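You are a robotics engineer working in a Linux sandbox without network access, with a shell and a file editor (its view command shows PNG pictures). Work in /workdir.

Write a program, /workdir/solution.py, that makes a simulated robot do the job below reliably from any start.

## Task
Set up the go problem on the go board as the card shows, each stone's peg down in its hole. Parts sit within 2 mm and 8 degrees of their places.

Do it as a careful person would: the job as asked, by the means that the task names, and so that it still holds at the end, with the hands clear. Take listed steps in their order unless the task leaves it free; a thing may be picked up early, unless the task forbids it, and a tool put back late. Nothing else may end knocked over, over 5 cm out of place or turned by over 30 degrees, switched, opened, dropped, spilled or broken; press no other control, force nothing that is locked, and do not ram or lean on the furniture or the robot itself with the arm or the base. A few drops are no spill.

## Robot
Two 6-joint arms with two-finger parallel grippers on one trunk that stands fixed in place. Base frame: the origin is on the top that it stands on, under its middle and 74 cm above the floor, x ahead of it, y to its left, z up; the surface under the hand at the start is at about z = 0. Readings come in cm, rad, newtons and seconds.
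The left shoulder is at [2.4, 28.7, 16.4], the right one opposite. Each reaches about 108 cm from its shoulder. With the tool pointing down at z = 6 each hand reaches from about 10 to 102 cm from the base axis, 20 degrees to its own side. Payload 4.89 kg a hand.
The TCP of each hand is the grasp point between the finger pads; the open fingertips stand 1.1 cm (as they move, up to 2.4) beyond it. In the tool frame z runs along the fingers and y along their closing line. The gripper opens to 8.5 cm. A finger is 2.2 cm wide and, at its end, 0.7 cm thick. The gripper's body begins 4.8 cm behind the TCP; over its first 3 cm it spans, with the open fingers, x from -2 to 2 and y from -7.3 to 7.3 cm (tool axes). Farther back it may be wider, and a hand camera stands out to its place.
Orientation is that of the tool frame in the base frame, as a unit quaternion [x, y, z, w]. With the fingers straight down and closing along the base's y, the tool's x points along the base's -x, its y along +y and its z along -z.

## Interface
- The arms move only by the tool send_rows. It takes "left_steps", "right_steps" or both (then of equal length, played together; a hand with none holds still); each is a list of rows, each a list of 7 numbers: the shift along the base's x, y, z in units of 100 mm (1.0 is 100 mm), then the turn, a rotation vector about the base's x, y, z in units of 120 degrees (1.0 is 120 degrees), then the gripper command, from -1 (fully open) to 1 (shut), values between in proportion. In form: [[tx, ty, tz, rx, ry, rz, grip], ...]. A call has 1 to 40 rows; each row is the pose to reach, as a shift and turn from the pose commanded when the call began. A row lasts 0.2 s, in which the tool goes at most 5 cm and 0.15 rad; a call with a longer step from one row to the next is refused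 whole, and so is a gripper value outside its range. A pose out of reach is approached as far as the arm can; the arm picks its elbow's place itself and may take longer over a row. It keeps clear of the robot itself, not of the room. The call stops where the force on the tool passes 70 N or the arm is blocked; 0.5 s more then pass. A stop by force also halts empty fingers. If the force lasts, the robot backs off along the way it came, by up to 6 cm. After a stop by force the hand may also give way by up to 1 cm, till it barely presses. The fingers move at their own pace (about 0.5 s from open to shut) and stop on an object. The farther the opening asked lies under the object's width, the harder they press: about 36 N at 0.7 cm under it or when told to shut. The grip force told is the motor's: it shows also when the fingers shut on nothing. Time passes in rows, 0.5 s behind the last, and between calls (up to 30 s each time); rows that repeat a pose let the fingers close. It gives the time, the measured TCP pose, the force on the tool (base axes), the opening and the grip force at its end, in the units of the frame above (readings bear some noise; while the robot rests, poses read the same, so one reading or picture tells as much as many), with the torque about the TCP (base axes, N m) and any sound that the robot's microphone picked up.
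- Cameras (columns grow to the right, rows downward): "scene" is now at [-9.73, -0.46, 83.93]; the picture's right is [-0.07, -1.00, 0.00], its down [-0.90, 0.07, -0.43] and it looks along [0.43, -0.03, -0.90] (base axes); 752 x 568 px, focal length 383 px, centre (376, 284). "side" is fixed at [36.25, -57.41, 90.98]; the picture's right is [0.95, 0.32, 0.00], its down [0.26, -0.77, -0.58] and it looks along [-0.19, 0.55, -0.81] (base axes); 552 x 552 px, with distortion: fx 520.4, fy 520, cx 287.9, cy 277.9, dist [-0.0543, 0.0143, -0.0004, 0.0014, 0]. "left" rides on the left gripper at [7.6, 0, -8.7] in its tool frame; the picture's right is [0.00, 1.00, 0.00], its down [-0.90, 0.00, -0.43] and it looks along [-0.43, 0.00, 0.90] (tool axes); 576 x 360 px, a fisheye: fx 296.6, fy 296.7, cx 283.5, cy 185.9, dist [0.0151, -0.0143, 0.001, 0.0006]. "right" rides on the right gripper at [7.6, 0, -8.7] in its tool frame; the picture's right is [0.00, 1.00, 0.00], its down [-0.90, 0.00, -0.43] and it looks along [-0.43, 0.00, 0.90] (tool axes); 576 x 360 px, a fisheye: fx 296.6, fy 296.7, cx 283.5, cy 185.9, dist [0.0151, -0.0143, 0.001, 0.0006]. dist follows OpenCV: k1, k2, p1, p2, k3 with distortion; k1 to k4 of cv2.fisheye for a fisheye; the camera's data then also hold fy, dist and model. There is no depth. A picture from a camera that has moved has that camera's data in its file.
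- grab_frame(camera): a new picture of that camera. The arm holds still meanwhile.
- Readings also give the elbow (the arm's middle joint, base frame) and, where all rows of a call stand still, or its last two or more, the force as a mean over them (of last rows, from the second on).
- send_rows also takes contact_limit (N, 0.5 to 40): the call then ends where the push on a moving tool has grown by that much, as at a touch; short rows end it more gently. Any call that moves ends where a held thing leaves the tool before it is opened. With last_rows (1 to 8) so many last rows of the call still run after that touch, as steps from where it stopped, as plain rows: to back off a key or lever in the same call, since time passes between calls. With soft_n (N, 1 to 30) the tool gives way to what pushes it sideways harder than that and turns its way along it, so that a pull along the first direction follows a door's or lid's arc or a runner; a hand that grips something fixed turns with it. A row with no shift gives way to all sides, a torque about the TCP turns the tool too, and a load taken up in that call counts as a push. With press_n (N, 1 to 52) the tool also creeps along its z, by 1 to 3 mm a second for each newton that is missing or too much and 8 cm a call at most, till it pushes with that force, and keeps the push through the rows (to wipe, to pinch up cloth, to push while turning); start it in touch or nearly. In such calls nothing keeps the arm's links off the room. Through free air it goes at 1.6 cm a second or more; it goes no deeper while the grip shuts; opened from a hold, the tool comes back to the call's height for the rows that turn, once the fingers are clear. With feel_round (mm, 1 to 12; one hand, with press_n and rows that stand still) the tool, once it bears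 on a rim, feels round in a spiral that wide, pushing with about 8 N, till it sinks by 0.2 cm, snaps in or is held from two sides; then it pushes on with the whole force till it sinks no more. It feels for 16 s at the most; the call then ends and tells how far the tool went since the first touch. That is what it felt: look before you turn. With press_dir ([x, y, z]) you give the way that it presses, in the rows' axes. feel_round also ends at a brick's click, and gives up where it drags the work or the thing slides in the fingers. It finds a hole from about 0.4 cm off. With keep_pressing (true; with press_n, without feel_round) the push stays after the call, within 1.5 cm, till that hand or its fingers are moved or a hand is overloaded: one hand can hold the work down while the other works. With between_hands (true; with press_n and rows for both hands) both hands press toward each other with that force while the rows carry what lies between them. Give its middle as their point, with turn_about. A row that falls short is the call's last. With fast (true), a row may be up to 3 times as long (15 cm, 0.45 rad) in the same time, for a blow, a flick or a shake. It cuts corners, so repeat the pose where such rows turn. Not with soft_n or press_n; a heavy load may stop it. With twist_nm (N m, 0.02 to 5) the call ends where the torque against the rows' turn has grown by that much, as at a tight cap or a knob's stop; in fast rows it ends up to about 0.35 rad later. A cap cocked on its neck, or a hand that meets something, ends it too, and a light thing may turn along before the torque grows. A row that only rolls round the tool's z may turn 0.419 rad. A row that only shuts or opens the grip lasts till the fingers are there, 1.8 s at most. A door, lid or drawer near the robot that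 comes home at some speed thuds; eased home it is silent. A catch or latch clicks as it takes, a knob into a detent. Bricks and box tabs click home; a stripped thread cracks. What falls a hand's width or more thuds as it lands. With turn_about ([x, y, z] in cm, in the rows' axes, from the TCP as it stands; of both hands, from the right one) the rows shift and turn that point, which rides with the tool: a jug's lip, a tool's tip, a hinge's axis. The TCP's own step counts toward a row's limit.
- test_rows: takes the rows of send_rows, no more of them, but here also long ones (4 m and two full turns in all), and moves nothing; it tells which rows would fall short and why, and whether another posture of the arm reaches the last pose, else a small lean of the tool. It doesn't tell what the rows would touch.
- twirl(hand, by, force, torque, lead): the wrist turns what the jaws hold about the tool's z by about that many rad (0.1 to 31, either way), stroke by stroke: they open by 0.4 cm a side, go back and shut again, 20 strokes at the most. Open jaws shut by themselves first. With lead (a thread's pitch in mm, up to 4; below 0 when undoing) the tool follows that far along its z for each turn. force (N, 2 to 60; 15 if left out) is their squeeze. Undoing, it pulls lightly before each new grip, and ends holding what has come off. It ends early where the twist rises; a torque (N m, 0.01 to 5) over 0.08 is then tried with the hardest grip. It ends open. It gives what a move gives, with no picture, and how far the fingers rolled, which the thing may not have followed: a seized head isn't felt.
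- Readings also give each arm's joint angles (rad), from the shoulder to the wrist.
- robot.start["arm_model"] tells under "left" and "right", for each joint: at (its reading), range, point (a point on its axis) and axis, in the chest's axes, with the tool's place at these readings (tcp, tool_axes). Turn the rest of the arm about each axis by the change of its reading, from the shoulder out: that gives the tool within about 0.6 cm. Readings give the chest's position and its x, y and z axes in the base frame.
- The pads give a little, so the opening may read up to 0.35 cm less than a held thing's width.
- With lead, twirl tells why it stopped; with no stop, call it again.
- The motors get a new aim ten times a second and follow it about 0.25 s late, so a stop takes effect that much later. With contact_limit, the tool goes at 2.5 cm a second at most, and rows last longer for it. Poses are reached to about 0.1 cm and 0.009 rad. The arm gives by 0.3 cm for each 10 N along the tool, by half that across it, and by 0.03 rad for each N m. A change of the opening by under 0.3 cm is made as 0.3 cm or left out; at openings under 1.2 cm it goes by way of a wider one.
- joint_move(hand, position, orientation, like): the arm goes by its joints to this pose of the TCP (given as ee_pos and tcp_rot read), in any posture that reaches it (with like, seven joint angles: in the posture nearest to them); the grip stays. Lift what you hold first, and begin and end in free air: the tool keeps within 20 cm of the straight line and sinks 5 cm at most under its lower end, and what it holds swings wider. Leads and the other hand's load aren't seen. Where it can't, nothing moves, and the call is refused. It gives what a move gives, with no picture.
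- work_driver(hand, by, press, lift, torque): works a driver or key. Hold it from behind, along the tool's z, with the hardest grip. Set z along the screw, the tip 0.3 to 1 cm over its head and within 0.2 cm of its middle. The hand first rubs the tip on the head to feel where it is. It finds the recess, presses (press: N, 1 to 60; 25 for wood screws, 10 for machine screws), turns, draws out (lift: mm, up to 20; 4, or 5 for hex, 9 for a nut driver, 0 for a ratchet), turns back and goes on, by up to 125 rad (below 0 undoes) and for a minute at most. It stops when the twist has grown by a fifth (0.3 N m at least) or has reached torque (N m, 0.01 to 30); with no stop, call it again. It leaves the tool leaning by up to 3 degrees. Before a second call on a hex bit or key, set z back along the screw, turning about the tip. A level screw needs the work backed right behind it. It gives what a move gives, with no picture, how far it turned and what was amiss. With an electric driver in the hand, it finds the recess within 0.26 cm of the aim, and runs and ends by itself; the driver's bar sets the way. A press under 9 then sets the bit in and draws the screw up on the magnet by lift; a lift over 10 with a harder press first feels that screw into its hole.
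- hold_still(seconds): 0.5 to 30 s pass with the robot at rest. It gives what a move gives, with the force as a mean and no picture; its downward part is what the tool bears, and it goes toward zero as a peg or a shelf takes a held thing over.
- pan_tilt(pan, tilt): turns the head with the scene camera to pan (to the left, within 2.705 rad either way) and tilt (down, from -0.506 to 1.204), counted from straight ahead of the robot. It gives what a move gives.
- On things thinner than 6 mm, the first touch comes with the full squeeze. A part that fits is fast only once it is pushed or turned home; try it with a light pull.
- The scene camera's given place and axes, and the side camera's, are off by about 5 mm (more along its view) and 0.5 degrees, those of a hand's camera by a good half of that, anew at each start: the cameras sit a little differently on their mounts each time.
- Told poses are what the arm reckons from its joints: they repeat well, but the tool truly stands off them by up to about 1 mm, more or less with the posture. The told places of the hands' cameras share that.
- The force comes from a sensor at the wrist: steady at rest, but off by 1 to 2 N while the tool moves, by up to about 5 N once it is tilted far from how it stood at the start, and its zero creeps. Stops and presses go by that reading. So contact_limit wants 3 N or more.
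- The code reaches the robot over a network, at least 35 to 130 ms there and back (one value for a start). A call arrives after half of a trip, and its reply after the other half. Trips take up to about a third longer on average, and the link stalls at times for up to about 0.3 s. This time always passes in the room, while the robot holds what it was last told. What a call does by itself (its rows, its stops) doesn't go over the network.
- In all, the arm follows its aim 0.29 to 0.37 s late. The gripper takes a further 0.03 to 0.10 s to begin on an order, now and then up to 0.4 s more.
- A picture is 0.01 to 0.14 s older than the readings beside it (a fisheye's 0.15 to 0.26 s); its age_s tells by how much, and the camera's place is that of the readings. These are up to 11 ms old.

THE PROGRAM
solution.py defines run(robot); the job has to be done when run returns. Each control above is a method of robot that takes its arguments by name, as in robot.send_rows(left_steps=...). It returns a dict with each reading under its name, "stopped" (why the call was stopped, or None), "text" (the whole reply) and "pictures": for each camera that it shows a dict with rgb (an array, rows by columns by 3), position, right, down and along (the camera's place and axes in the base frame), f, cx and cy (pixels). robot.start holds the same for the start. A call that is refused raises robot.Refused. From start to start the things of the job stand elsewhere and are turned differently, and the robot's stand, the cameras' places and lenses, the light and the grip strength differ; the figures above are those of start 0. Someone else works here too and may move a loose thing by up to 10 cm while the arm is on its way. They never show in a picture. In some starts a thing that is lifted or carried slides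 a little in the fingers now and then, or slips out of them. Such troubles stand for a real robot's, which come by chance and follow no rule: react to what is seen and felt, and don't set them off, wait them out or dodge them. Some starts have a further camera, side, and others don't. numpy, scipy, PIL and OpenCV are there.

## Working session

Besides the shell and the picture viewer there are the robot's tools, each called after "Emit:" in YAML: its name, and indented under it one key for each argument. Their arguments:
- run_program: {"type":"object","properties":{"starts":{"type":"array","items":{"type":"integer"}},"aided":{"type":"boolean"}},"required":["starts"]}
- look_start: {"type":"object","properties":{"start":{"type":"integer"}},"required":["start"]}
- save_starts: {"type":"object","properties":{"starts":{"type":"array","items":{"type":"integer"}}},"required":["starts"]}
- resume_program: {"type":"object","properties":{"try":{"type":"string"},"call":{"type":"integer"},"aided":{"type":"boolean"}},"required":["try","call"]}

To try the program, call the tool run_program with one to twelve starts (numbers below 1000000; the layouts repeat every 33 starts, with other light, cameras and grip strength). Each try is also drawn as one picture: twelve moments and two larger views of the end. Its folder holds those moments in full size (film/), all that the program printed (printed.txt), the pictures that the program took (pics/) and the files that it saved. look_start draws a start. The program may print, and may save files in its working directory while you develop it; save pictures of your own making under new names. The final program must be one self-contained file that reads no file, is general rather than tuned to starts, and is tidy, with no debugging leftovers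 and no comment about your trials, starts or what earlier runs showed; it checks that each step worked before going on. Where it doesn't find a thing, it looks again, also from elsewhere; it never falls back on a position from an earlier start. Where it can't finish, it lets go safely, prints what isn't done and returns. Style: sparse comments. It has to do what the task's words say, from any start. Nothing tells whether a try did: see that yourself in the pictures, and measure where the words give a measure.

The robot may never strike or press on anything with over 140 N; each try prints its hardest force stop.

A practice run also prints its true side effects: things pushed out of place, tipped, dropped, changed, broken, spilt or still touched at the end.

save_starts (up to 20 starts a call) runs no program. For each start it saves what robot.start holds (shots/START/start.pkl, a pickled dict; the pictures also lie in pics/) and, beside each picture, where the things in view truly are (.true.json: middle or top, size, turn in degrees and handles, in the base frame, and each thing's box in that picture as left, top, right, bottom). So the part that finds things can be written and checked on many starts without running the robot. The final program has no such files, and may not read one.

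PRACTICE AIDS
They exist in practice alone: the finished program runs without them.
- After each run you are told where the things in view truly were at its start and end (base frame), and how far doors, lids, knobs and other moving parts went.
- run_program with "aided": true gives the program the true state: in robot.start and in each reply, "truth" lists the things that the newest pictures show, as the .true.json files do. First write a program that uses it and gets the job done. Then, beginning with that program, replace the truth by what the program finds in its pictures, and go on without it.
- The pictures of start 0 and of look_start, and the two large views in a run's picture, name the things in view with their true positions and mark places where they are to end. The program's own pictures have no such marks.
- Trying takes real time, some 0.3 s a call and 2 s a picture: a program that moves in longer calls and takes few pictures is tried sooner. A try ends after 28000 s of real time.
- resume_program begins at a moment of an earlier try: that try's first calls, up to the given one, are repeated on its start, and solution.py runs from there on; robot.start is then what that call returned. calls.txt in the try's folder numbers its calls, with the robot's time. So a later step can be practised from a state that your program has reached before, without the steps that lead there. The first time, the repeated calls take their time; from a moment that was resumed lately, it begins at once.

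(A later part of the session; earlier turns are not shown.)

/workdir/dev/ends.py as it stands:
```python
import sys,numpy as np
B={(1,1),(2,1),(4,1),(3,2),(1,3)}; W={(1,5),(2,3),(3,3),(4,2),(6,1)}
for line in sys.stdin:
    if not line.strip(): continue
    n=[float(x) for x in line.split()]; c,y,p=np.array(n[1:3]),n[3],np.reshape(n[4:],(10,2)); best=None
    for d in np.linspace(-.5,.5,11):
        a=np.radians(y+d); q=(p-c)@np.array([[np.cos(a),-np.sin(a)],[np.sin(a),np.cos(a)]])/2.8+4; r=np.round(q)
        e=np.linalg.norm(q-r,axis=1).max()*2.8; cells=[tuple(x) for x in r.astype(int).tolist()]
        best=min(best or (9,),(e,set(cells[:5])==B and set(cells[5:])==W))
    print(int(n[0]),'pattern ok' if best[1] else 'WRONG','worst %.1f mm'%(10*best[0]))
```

View /tmp/c.png

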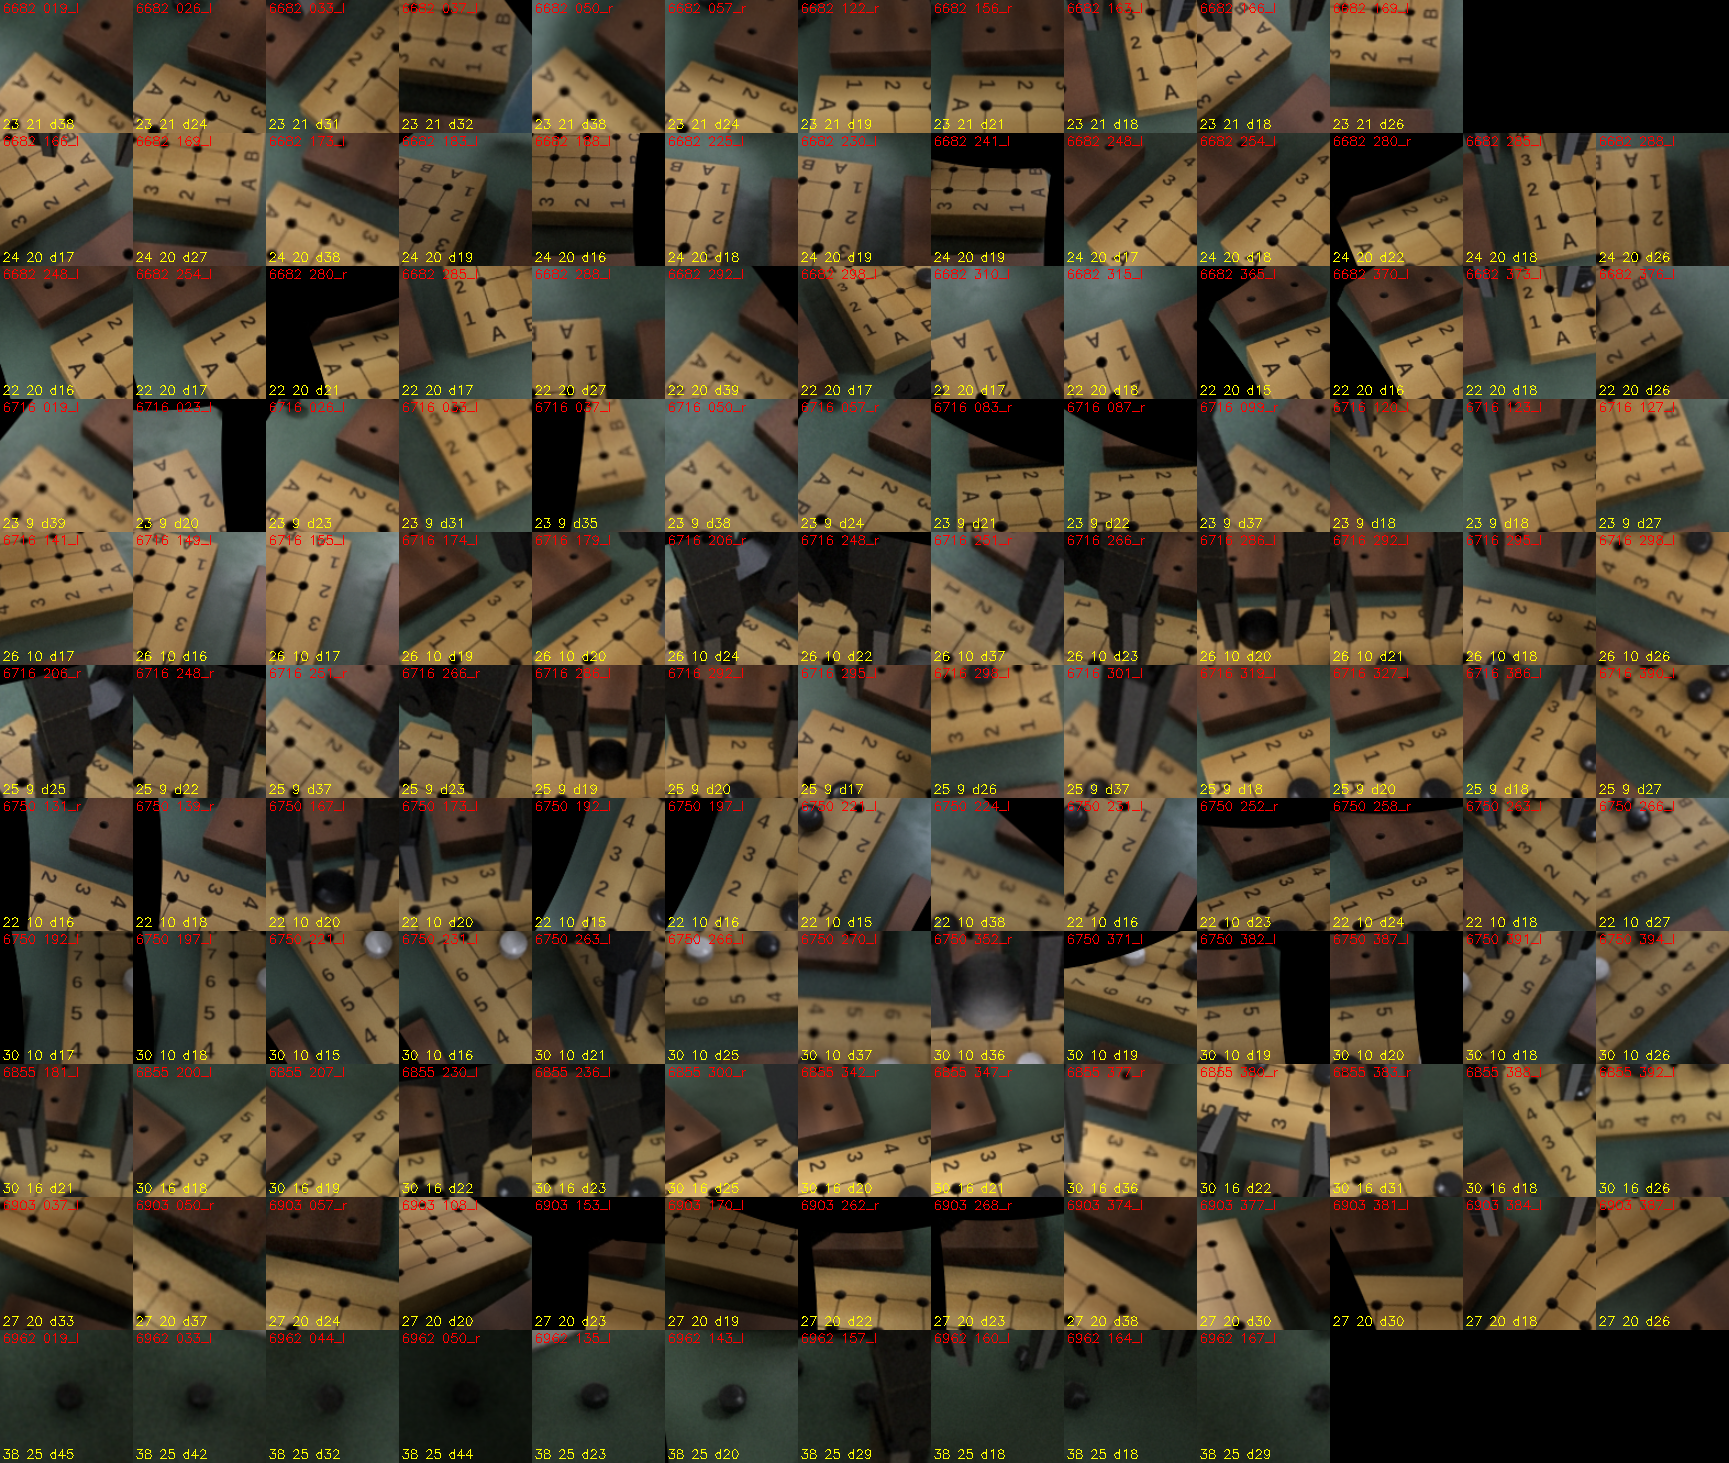

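Emit:
run_program:
  starts: [8019,8053,8087,8122,8156,8191,8225,8259,8293,8327,8361,8395]

```text
start 8019: the program ran to its end; ended at 407 s after 328 calls; force stops 0; side effects: none; picture: runs/029_start8019/film.png
truly, at the start (base frame, cm): go board middle [33.7, -1.7, 1.4], turned -90.0 degrees; black go stone middle [33.5, 17.6, 1.1], turned -110.0 degrees; black go stone middle [24.7, 39.3, 1.1], turned -167.0 degrees; black go stone middle [27.5, 16.6, 1.1], turned 142.0 degrees; black go stone middle [16.7, 26.1, 1.1], turned -7.0 degrees; black go stone middle [25.0, 25.2, 1.1], turned 91.0 degrees; white go stone middle [24.5, -37.4, 1.1], turned -167.0 degrees; white go stone middle [36.2, -23.3, 1.1], turned -111.0 degrees; white go stone middle [20.5, -36.8, 1.1], turned -147.0 degrees; white go stone middle [14.8, -22.8, 1.1], turned 104.0 degrees; white go stone middle [16.5, 5.9, 1.1], turned -83.0 degrees; go problem card middle [60.4, -1.2, 13.3], turned -91.0 degrees; stone rack middle [31.2, 32.3, 1.2], turned -89.0 degrees
truly, at the end (base frame, cm): go board middle [33.6, -1.7, 1.4], turned -90.0 degrees; black go stone middle [30.8, 6.6, 3.0], turned -80.0 degrees; black go stone middle [25.2, 6.6, 3.0], turned 50.0 degrees; black go stone middle [25.3, 3.9, 3.0], turned 80.0 degrees; black go stone middle [25.2, -1.7, 3.0], turned -98.0 degrees; black go stone middle [28.0, 1.1, 3.0], turned 66.0 degrees; white go stone middle [25.2, -7.4, 3.0], turned -49.0 degrees; white go stone middle [30.9, 3.9, 3.0], turned -73.0 degrees; white go stone middle [30.9, 1.0, 3.0], turned -124.0 degrees; white go stone middle [28.0, -1.8, 3.0], turned 119.0 degrees; white go stone middle [36.5, 6.6, 3.0], turned -136.0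 degrees
Trying again: the stone is no longer there.
All 10 stones are in their holes.

start 8053: the program ran to its end; ended at 486 s after 362 calls; force stops 0; side effects: none; picture: runs/029_start8053/film.png
truly, at the start (base frame, cm): go board middle [23.9, -3.6, 1.4], turned -87.0 degrees; black go stone middle [33.2, 14.5, 1.1], turned 101.0 degrees; black go stone middle [16.9, 32.1, 1.1], turned 34.0 degrees; black go stone middle [33.2, 31.4, 1.1], turned 8.0 degrees; black go stone middle [38.0, 14.4, 1.1], turned 77.0 degrees; black go stone middle [39.2, 20.9, 1.1], turned 33.0 degrees; white go stone middle [35.1, -34.7, 1.1], turned 54.0 degrees; white go stone middle [18.6, -26.5, 1.1], turned -18.0 degrees; white go stone middle [37.3, -28.3, 1.1], turned 66.0 degrees; white go stone middle [32.1, -24.3, 1.1], turned 178.0 degrees; white go stone middle [14.2, -31.7, 1.1], turned 165.0 degrees; go problem card middle [58.9, -2.9, 13.3], turned -85.0 degrees; stone rack middle [24.6, -28.7, 1.2], turned -95.0 degrees
truly, at the end (base frame, cm): go board middle [23.9, -3.6, 1.4], turned -87.0 degrees; black go stone middle [15.5, -4.1, 3.0], turned 88.0 degrees; black go stone middle [18.1, -1.1, 3.0], turned 103.0 degrees; black go stone middle [15.0, 4.3, 3.0], turned -38.0 degrees; black go stone middle [15.1, 1.5, 3.0], turned -43.0 degrees; black go stone middle [20.6, 4.6, 3.0], turned 107.0 degrees; white go stone middle [15.7, -9.7, 3.0], turned 122.0 degrees; white go stone middle [18.2, -3.9, 3.0], turned 81.0 degrees; white go stone middle [26.2, 4.9, 3.0], turned 119.0 degrees; white go stone middle [20.7, 1.8, 3.0], turned -160.0 degrees; white go stone middle [20.9, -1.0, 3.0], turned -165.0 degrees
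All 10 stones are in their holes.

start 8087: the program ran to its end; ended at 560 s after 418 calls; force stops 0; side effects: none; picture: runs/029_start8087/film.png
truly, at the start (base frame, cm): go board middle [32.4, 4.8, 1.4], turned -94.0 degrees; black go stone middle [30.0, 44.4, 1.1], turned 46.0 degrees; black go stone middle [15.8, 33.7, 1.1], turned -47.0 degrees; black go stone middle [38.6, 29.7, 1.1], turned 122.0 degrees; black go stone middle [30.2, 22.5, 1.1], turned 82.0 degrees; black go stone middle [32.5, 33.7, 1.1], turned 175.0 degrees; white go stone middle [33.4, -27.9, 1.1], turned 35.0 degrees; white go stone middle [19.1, -30.9, 1.1], turned 151.0 degrees; white go stone middle [35.2, -16.3, 1.1], turned -160.0 degrees; white go stone middle [14.1, -7.8, 1.1], turned -103.0 degrees; white go stone middle [16.7, -25.3, 1.1], turned 18.0 degrees; go problem card middle [59.8, 13.5, 13.3], turned -90.0 degrees; stone rack middle [25.5, -21.0, 1.2], turned -90.0 degrees
truly, at the end (base frame, cm): go board middle [32.4, 4.8, 1.4], turned -94.0 degrees; black go stone middle [30.1, 13.4, 3.0], turned -44.0 degrees; black go stone middle [24.0, 5.3, 3.0], turned -5.0 degrees; black go stone middle [24.4, 10.9, 3.0], turned 84.0 degrees; black go stone middle [24.5, 13.7, 3.0], turned 38.0 degrees; black go stone middle [26.9, 7.9, 3.0], turned -12.0 degrees; white go stone middle [26.8, 5.1, 3.0], turned -35.0 degrees; white go stone middle [29.8, 7.8, 3.0], turned -96.0 degrees; white go stone middle [35.6, 13.0, 3.0], turned -129.0 degrees; white go stone middle [23.6, -0.3, 3.0], turned -110.0 degrees; white go stone middle [30.0, 10.5, 3.0], turned 10.0 degrees
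Trying again: the fingers did not get the stone by its rim.
All 10 stones are in their holes.

start 8122: the program ran to its end; ended at 540 s after 403 calls; force stops 0; side effects: none; picture: runs/029_start8122/film.png
truly, at the start (base frame, cm): go board middle [31.8, 4.1, 1.4], turned -95.0 degrees; black go stone middle [36.2, 30.7, 1.1], turned -54.0 degrees; black go stone middle [18.2, 38.5, 1.1], turned 14.0 degrees; black go stone middle [29.0, 43.4, 1.1], turned -113.0 degrees; black go stone middle [20.7, 42.7, 1.1], turned 117.0 degrees; black go stone middle [16.0, 25.8, 1.1], turned -4.0 degrees; white go stone middle [38.7, -15.3, 1.1], turned 12.0 degrees; white go stone middle [16.2, -29.5, 1.1], turned -151.0 degrees; white go stone middle [25.2, -34.2, 1.1], turned 119.0 degrees; white go stone middle [13.4, -8.4, 1.1], turned 20.0 degrees; white go stone middle [14.5, -24.7, 1.1], turned -117.0 degrees; go problem card middle [59.8, -5.0, 13.3], turned -92.0 degrees; stone rack middle [25.5, 31.0, 1.2], turned -90.0 degrees
truly, at the end (base frame, cm): go board middle [31.8, 4.1, 1.4], turned -95.0 degrees; black go stone middle [24.0, 10.5, 3.0], turned 179.0 degrees; black go stone middle [26.5, 7.5, 3.0], turned -151.0 degrees; black go stone middle [24.2, 13.2, 3.0], turned -129.0 degrees; black go stone middle [29.8, 12.8, 3.0], turned 27.0 degrees; black go stone middle [23.5, 4.8, 3.0], turned 76.0 degrees; white go stone middle [29.6, 9.9, 3.0], turned 43.0 degrees; white go stone middle [26.3, 4.7, 3.0], turned 45.0 degrees; white go stone middle [35.4, 12.2, 3.0], turned 171.0 degrees; white go stone middle [22.9, -0.7, 3.0], turned 10.0 degrees; white go stone middle [29.3, 7.1, 3.0], turned -128.0 degrees
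Trying again: the stone is no longer there.
All 10 stones are in their holes.

start 8156: the program ran to its end; ended at 425 s after 352 calls; force stops 0; side effects: none; picture: runs/029_start8156/film.png
truly, at the start (base frame, cm): go board middle [34.8, -6.2, 1.4], turned -88.0 degrees; black go stone middle [14.9, 14.4, 1.1], turned 90.0 degrees; black go stone middle [16.3, 20.0, 1.1], turned -133.0 degrees; black go stone middle [16.6, 1.4, 1.1], turned -149.0 degrees; black go stone middle [28.7, 33.6, 1.1], turned -72.0 degrees; black go stone middle [35.7, 11.1, 1.1], turned -102.0 degrees; white go stone middle [14.4, -30.4, 1.1], turned -158.0 degrees; white go stone middle [15.7, -17.6, 1.1], turned -80.0 degrees; white go stone middle [23.0, -44.0, 1.1], turned -118.0 degrees; white go stone middle [33.9, -27.0, 1.1], turned -151.0 degrees; white go stone middle [15.6, -9.0, 1.1], turned 161.0 degrees; go problem card middle [60.4, -5.0, 13.3], turned -90.0 degrees; stone rack middle [32.1, 20.1, 1.2], turned -92.0 degrees; stone rack middle [25.5, -31.0, 1.2], turned -90.0 degrees
truly, at the end (base frame, cm): go board middle [34.8, -6.2, 1.4], turned -88.0 degrees; black go stone middle [26.5, -6.6, 3.0], turned 83.0 degrees; black go stone middle [29.1, -3.7, 3.0], turned -155.0 degrees; black go stone middle [26.2, -1.0, 3.0], turned -81.0 degrees; black go stone middle [26.1, 1.8, 3.0], turned -124.0 degrees; black go stone middle [31.6, 2.1, 3.0], turned 83.0 degrees; white go stone middle [29.3, -6.4, 3.0], turned 36.0 degrees; white go stone middle [31.9, -3.6, 3.0], turned -51.0 degrees; white go stone middle [26.7, -12.2, 3.0], turned -10.0 degrees; white go stone middle [31.8, -0.7, 3.0], turned -159.0 degrees; white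 go stone middle [37.3, 2.2, 3.0], turned 145.0 degrees
Trying again: the stone is no longer there.
All 10 stones are in their holes.

start 8191: the program ran to its end; ended at 467 s after 377 calls; force stops 0; side effects: none; picture: runs/029_start8191/film.png
truly, at the start (base frame, cm): go board middle [33.4, 0.0, 1.4], turned -90.0 degrees; black go stone middle [16.2, 3.9, 1.1], turned 101.0 degrees; black go stone middle [21.2, 36.8, 1.1], turned 31.0 degrees; black go stone middle [14.6, 33.6, 1.1], turned -32.0 degrees; black go stone middle [27.4, 22.7, 1.1], turned 148.0 degrees; black go stone middle [39.9, 39.5, 1.1], turned -22.0 degrees; white go stone middle [30.1, -16.7, 1.1], turned -27.0 degrees; white go stone middle [37.5, -23.1, 1.1], turned 78.0 degrees; white go stone middle [28.8, -38.8, 1.1], turned -48.0 degrees; white go stone middle [16.0, -33.7, 1.1], turned 66.0 degrees; white go stone middle [32.2, -33.4, 1.1], turned 68.0 degrees; go problem card middle [59.7, -2.3, 13.3], turned -91.0 degrees; stone rack middle [33.8, 31.1, 1.2], turned -95.0 degrees; stone rack middle [25.5, -26.0, 1.2], turned -90.0 degrees
truly, at the end (base frame, cm): go board middle [33.4, 0.0, 1.4], turned -90.0 degrees; black go stone middle [25.0, 8.4, 3.0], turned 72.0 degrees; black go stone middle [25.0, 5.6, 3.0], turned -20.0 degrees; black go stone middle [25.0, 0.0, 3.0], turned 20.0 degrees; black go stone middle [27.8, 2.8, 3.0], turned 91.0 degrees; black go stone middle [30.6, 8.4, 3.0], turned 1.0 degrees; white go stone middle [25.0, -5.6, 3.0], turned 25.0 degrees; white go stone middle [30.6, 2.8, 3.0], turned 116.0 degrees; white go stone middle [36.2, 8.4, 3.0], turned -84.0 degrees; white go stone middle [30.6, 5.6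, 3.0], turned -71.0 degrees; white go stone middle [27.8, 0.0, 3.0], turned 166.0 degrees
All 10 stones are in their holes.

start 8225: the program ran to its end; ended at 458 s after 372 calls; force stops 0; side effects: none; picture: runs/029_start8225/film.png
truly, at the start (base frame, cm): go board middle [26.3, -4.5, 1.4], turned -91.0 degrees; black go stone middle [26.3, 31.2, 1.1], turned -82.0 degrees; black go stone middle [28.7, 27.3, 1.1], turned -109.0 degrees; black go stone middle [11.4, 15.9, 1.1], turned -46.0 degrees; black go stone middle [12.7, 21.0, 1.1], turned -24.0 degrees; black go stone middle [19.5, 33.9, 1.1], turned -12.0 degrees; white go stone middle [8.5, -18.8, 1.1], turned 150.0 degrees; white go stone middle [8.9, -9.3, 1.1], turned -88.0 degrees; white go stone middle [29.4, -31.9, 1.1], turned 119.0 degrees; white go stone middle [28.9, -39.0, 1.1], turned -75.0 degrees; white go stone middle [30.4, -25.8, 1.1], turned 27.0 degrees; go problem card middle [52.9, -2.8, 13.3], turned -87.0 degrees
truly, at the end (base frame, cm): go board middle [26.3, -4.5, 1.4], turned -91.0 degrees; black go stone middle [18.0, 1.2, 3.0], turned -97.0 degrees; black go stone middle [23.7, 3.9, 3.0], turned 175.0 degrees; black go stone middle [20.8, -1.6, 3.0], turned -77.0 degrees; black go stone middle [18.0, -4.3, 3.0], turned 155.0 degrees; black go stone middle [18.1, 4.0, 3.0], turned -71.0 degrees; white go stone middle [20.8, -4.4, 3.0], turned -179.0 degrees; white go stone middle [29.3, 3.8, 3.0], turned -112.0 degrees; white go stone middle [17.9, -9.9, 3.0], turned -151.0 degrees; white go stone middle [23.6, -1.7, 3.0], turned -10.0 degrees; white go stone middle [23.6, 1.2, 3.0], turned 71.0 degrees
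Trying again: the stone is no longer there.
Trying again: the stone is no longer there.
All 10 stones are in their holes.

start 8259: the program ran to its end; ended at 482 s after 377 calls; force stops 0; side effects: none; picture: runs/029_start8259/film.png
truly, at the start (base frame, cm): go board middle [35.1, -5.0, 1.4], turned -90.0 degrees; black go stone middle [19.7, 14.1, 1.1], turned -92.0 degrees; black go stone middle [16.9, 30.7, 1.1], turned -110.0 degrees; black go stone middle [16.2, 8.7, 1.1], turned 9.0 degrees; black go stone middle [30.6, 25.8, 0.8], turned -106.0 degrees; black go stone middle [32.5, 29.6, 1.1], turned 150.0 degrees; white go stone middle [14.2, 1.3, 1.1], turned 149.0 degrees; white go stone middle [14.0, -13.9, 1.1], turned 173.0 degrees; white go stone middle [14.7, -33.8, 1.1], turned -56.0 degrees; white go stone middle [15.9, -27.7, 1.1], turned 32.0 degrees; white go stone middle [33.8, -25.1, 1.1], turned 30.0 degrees; go problem card middle [60.6, -6.7, 13.3], turned -90.0 degrees; stone rack middle [25.5, -31.0, 1.2], turned -90.0 degrees
truly, at the end (base frame, cm): go board middle [35.1, -5.0, 1.4], turned -90.0 degrees; black go stone middle [26.6, 0.6, 3.0], turned 121.0 degrees; black go stone middle [26.6, -5.1, 3.0], turned -68.0 degrees; black go stone middle [26.6, 3.4, 3.0], turned 16.0 degrees; black go stone middle [32.2, 3.4, 3.0], turned 150.0 degrees; black go stone middle [29.4, -2.2, 3.0], turned 77.0 degrees; white go stone middle [37.8, 3.4, 3.0], turned 169.0 degrees; white go stone middle [26.7, -10.7, 3.0], turned 165.0 degrees; white go stone middle [29.5, -5.0, 3.0], turned -6.0 degrees; white go stone middle [32.2, -2.2, 3.0], turned -111.0 degrees; white go stone middle [32.3, 0.6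, 3.0], turned -38.0 degrees
Trying again: the stone is no longer there.
All 10 stones are in their holes.

start 8293: the program ran to its end; ended at 615 s after 476 calls; force stops 0; side effects: none; picture: runs/029_start8293/film.png
truly, at the start (base frame, cm): go board middle [34.0, 4.6, 1.4], turned -87.0 degrees; black go stone middle [31.1, 28.5, 1.1], turned -30.0 degrees; black go stone middle [15.3, 17.2, 1.1], turned 109.0 degrees; black go stone middle [37.6, 38.6, 1.1], turned -137.0 degrees; black go stone middle [26.2, 22.7, 1.1], turned 99.0 degrees; black go stone middle [27.7, 45.2, 1.1], turned 8.0 degrees; white go stone middle [37.1, -24.9, 1.1], turned 179.0 degrees; white go stone middle [16.0, -7.8, 1.1], turned 103.0 degrees; white go stone middle [13.7, -15.1, 1.1], turned -72.0 degrees; white go stone middle [34.2, -20.0, 1.1], turned 105.0 degrees; white go stone middle [16.3, -2.4, 1.1], turned -117.0 degrees; go problem card middle [60.4, 5.0, 13.3], turned -90.0 degrees; stone rack middle [25.5, -21.0, 1.2], turned -90.0 degrees; stone rack middle [25.2, 32.9, 1.2], turned -95.0 degrees
truly, at the end (base frame, cm): go board middle [34.0, 4.6, 1.4], turned -87.0 degrees; black go stone middle [25.3, 9.8, 3.0], turned -117.0 degrees; black go stone middle [25.6, 4.2, 3.0], turned 87.0 degrees; black go stone middle [25.2, 12.7, 3.0], turned 164.0 degrees; black go stone middle [30.8, 12.9, 3.0], turned -99.0 degrees; black go stone middle [28.3, 7.2, 3.0], turned 99.0 degrees; white go stone middle [36.3, 13.1, 3.0], turned -143.0 degrees; white go stone middle [31.0, 7.3, 3.0], turned 28.0 degrees; white go stone middle [28.4, 4.3, 3.0], turned -146.0 degrees; white go stone middle [25.9, -1.4, 3.0], turned 135.0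 degrees; white go stone middle [30.9, 10.1, 3.0], turned -117.0 degrees
Trying again: the stone is no longer there.
All 10 stones are in their holes.

start 8327: the program ran to its end; ended at 411 s after 322 calls; force stops 0; side effects: none; picture: runs/029_start8327/film.png
truly, at the start (base frame, cm): go board middle [33.5, 7.1, 1.4], turned -86.0 degrees; black go stone middle [37.0, 38.4, 1.1], turned -51.0 degrees; black go stone middle [19.5, 44.2, 1.1], turned 168.0 degrees; black go stone middle [28.9, 32.9, 1.1], turned -113.0 degrees; black go stone middle [31.3, 40.3, 1.1], turned -157.0 degrees; black go stone middle [39.7, 27.2, 1.1], turned -73.0 degrees; white go stone middle [15.9, -11.2, 1.1], turned 131.0 degrees; white go stone middle [21.5, -13.9, 1.1], turned 114.0 degrees; white go stone middle [33.7, -29.4, 1.1], turned 98.0 degrees; white go stone middle [22.7, -35.1, 1.1], turned -22.0 degrees; white go stone middle [33.2, -17.7, 1.1], turned -148.0 degrees; go problem card middle [60.4, 5.0, 13.3], turned -90.0 degrees
truly, at the end (base frame, cm): go board middle [33.5, 7.1, 1.4], turned -86.0 degrees; black go stone middle [24.8, 12.0, 3.0], turned -29.0 degrees; black go stone middle [24.5, 14.9, 3.0], turned -167.0 degrees; black go stone middle [25.2, 6.5, 3.0], turned 89.0 degrees; black go stone middle [27.7, 9.5, 3.0], turned 32.0 degrees; black go stone middle [30.1, 15.3, 3.0], turned -80.0 degrees; white go stone middle [25.5, 0.9, 3.0], turned 138.0 degrees; white go stone middle [30.5, 9.7, 3.0], turned 174.0 degrees; white go stone middle [28.0, 6.7, 3.0], turned 123.0 degrees; white go stone middle [35.7, 15.6, 3.0], turned -97.0 degrees; white go stone middle [30.3, 12.5, 3.0], turned -111.0 degrees
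All 10 stones are in their holes.

start 8361: the program ran to its end; ended at 405 s after 327 calls; force stops 0; side effects: none; picture: runs/029_start8361/film.png
truly, at the start (base frame, cm): go board middle [34.5, 4.6, 1.4], turned -93.0 degrees; black go stone middle [22.1, 42.0, 1.1], turned 25.0 degrees; black go stone middle [29.4, 43.3, 1.1], turned 131.0 degrees; black go stone middle [33.5, 31.0, 1.1], turned -107.0 degrees; black go stone middle [35.3, 40.6, 1.1], turned 116.0 degrees; black go stone middle [27.3, 34.0, 1.1], turned 145.0 degrees; white go stone middle [13.8, -18.2, 1.1], turned -106.0 degrees; white go stone middle [34.3, -21.8, 1.1], turned -93.0 degrees; white go stone middle [29.6, -29.8, 1.1], turned -151.0 degrees; white go stone middle [18.3, -20.3, 1.1], turned 103.0 degrees; white go stone middle [23.4, -33.5, 1.1], turned -129.0 degrees; go problem card middle [60.4, 5.0, 13.3], turned -90.0 degrees; stone rack middle [20.4, 29.4, 1.2], turned -94.0 degrees; stone rack middle [24.5, -21.1, 1.2], turned -84.0 degrees
truly, at the end (base frame, cm): go board middle [34.5, 4.6, 1.4], turned -93.0 degrees; black go stone middle [26.4, 13.3, 3.0], turned -36.0 degrees; black go stone middle [32.1, 13.1, 3.0], turned 28.0 degrees; black go stone middle [29.0, 7.6, 3.0], turned -145.0 degrees; black go stone middle [26.3, 10.6, 3.0], turned 57.0 degrees; black go stone middle [26.1, 4.9, 3.0], turned -29.0 degrees; white go stone middle [31.9, 10.3, 3.0], turned -67.0 degrees; white go stone middle [28.8, 4.9, 3.0], turned -47.0 degrees; white go stone middle [25.8, -0.6, 3.0], turned -85.0 degrees; white go stone middle [31.8, 7.5, 3.0], turned -82.0 degrees; white go stone middle [37.6, 12.8, 3.0], turned 154.0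 degrees
All 10 stones are in their holes.

start 8395: the program ran to its end; ended at 441 s after 340 calls; force stops 0; side effects: none; picture: runs/029_start8395/film.png
truly, at the start (base frame, cm): go board middle [33.7, -16.4, 1.4], turned -85.0 degrees; black go stone middle [17.0, 9.0, 1.1], turned 180.0 degrees; black go stone middle [28.6, 2.5, 1.1], turned -145.0 degrees; black go stone middle [14.3, -7.4, 1.1], turned 119.0 degrees; black go stone middle [14.3, 14.6, 1.1], turned -45.0 degrees; black go stone middle [23.3, 24.2, 1.1], turned 115.0 degrees; white go stone middle [13.2, -14.4, 1.1], turned -95.0 degrees; white go stone middle [13.8, -22.4, 1.1], turned 129.0 degrees; white go stone middle [23.8, -55.8, 1.1], turned -100.0 degrees; white go stone middle [19.9, -50.6, 1.1], turned 69.0 degrees; white go stone middle [27.6, -50.7, 1.1], turned -50.0 degrees; go problem card middle [60.4, -15.0, 13.3], turned -90.0 degrees; stone rack middle [35.5, 8.5, 1.2], turned -92.0 degrees
truly, at the end (base frame, cm): go board middle [33.7, -16.4, 1.4], turned -85.0 degrees; black go stone middle [27.9, -14.2, 3.0], turned -98.0 degrees; black go stone middle [24.7, -8.8, 3.0], turned -48.0 degrees; black go stone middle [30.2, -8.4, 3.0], turned 103.0 degrees; black go stone middle [25.3, -17.1, 3.0], turned -52.0 degrees; black go stone middle [24.9, -11.6, 3.0], turned 77.0 degrees; white go stone middle [35.8, -7.9, 3.0], turned -109.0 degrees; white go stone middle [30.5, -11.1, 3.0], turned 123.0 degrees; white go stone middle [25.9, -22.7, 3.0], turned -10.0 degrees; white go stone middle [28.1, -16.9, 3.0], turned 138.0 degrees; white go stone middle [30.7, -13.9, 3.0], turned 3.0 degrees
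Trying again: the stone is no longer there.
Trying again: the stone is no longer there.
All 10 stones are in their holes.
```

```bash
cd /workdir && md5sum solution.py && cmp solution.py runs/029_start8395/solution.py && cmp solution.py runs/028_start6603/solution.py && echo same && python3 dev/ends.py <<'E'
8019 33.6 -1.7 -90 30.8 6.6 25.2 6.6 25.3 3.9 25.2 -1.7 28.0 1.1 25.2 -7.4 30.9 3.9 30.9 1.0 28.0 -1.8 36.5 6.6
8053 23.9 -3.6 -87 15.5 -4.1 18.1 -1.1 15.0 4.3 15.1 1.5 20.6 4.6 15.7 -9.7 18.2 -3.9 26.2 4.9 20.7 1.8 20.9 -1.0
8087 32.4 4.8 -94 30.1 13.4 24.0 5.3 24.4 10.9 24.5 13.7 26.9 7.9 26.8 5.1 29.8 7.8 35.6 13.0 23.6 -0.3 30.0 10.5
8122 31.8 4.1 -95 24.0 10.5 26.5 7.5 24.2 13.2 29.8 12.8 23.5 4.8 29.6 9.9 26.3 4.7 35.4 12.2 22.9 -0.7 29.3 7.1
8156 34.8 -6.2 -88 26.5 -6.6 29.1 -3.7 26.2 -1.0 26.1 1.8 31.6 2.1 29.3 -6.4 31.9 -3.6 26.7 -12.2 31.8 -0.7 37.3 2.2
8191 33.4 0.0 -90 25.0 8.4 25.0 5.6 25.0 0.0 27.8 2.8 30.6 8.4 25.0 -5.6 30.6 2.8 36.2 8.4 30.6 5.6 27.8 0.0
8225 26.3 -4.5 -91 18.0 1.2 23.7 3.9 20.8 -1.6 18.0 -4.3 18.1 4.0 20.8 -4.4 29.3 3.8 17.9 -9.9 23.6 -1.7 23.6 1.2
8259 35.1 -5.0 -90 26.6 0.6 26.6 -5.1 26.6 3.4 32.2 3.4 29.4 -2.2 37.8 3.4 26.7 -10.7 29.5 -5.0 32.2 -2.2 32.3 0.6
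8293 34.0 4.6 -87 25.3 9.8 25.6 4.2 25.2 12.7 30.8 12.9 28.3 7.2 36.3 13.1 31.0 7.3 28.4 4.3 25.9 -1.4 30.9 10.1
8327 33.5 7.1 -86 24.8 12.0 24.5 14.9 25.2 6.5 27.7 9.5 30.1 15.3 25.5 0.9 30.5 9.7 28.0 6.7 35.7 15.6 30.3 12.5
8361 34.5 4.6 -93 26.4 13.3 32.1 13.1 29.0 7.6 26.3 10.6 26.1 4.9 31.9 10.3 28.8 4.9 25.8 -0.6 31.8 7.5 37.6 12.8
8395 33.7 -16.4 -85 27.9 -14.2 24.7 -8.8 30.2 -8.4 25.3 -17.1 24.9 -11.6 35.8 -7.9 30.5 -11.1 25.9 -22.7 28.1 -16.9 30.7 -13.9
E
```

```text
0b5e627362a5e7fad2790e52495d07a8  solution.py
same
8019 pattern ok worst 1.4 mm
8053 pattern ok worst 1.3 mm
8087 pattern ok worst 1.1 mm
8122 pattern ok worst 1.1 mm
8156 pattern ok worst 1.1 mm
8191 pattern ok worst 0.0 mm
8225 pattern ok worst 1.1 mm
8259 pattern ok worst 1.0 mm
8293 pattern ok worst 1.1 mm
8327 pattern ok worst 1.1 mm
8361 pattern ok worst 1.2 mm
8395 pattern ok worst 1.3 mm
```

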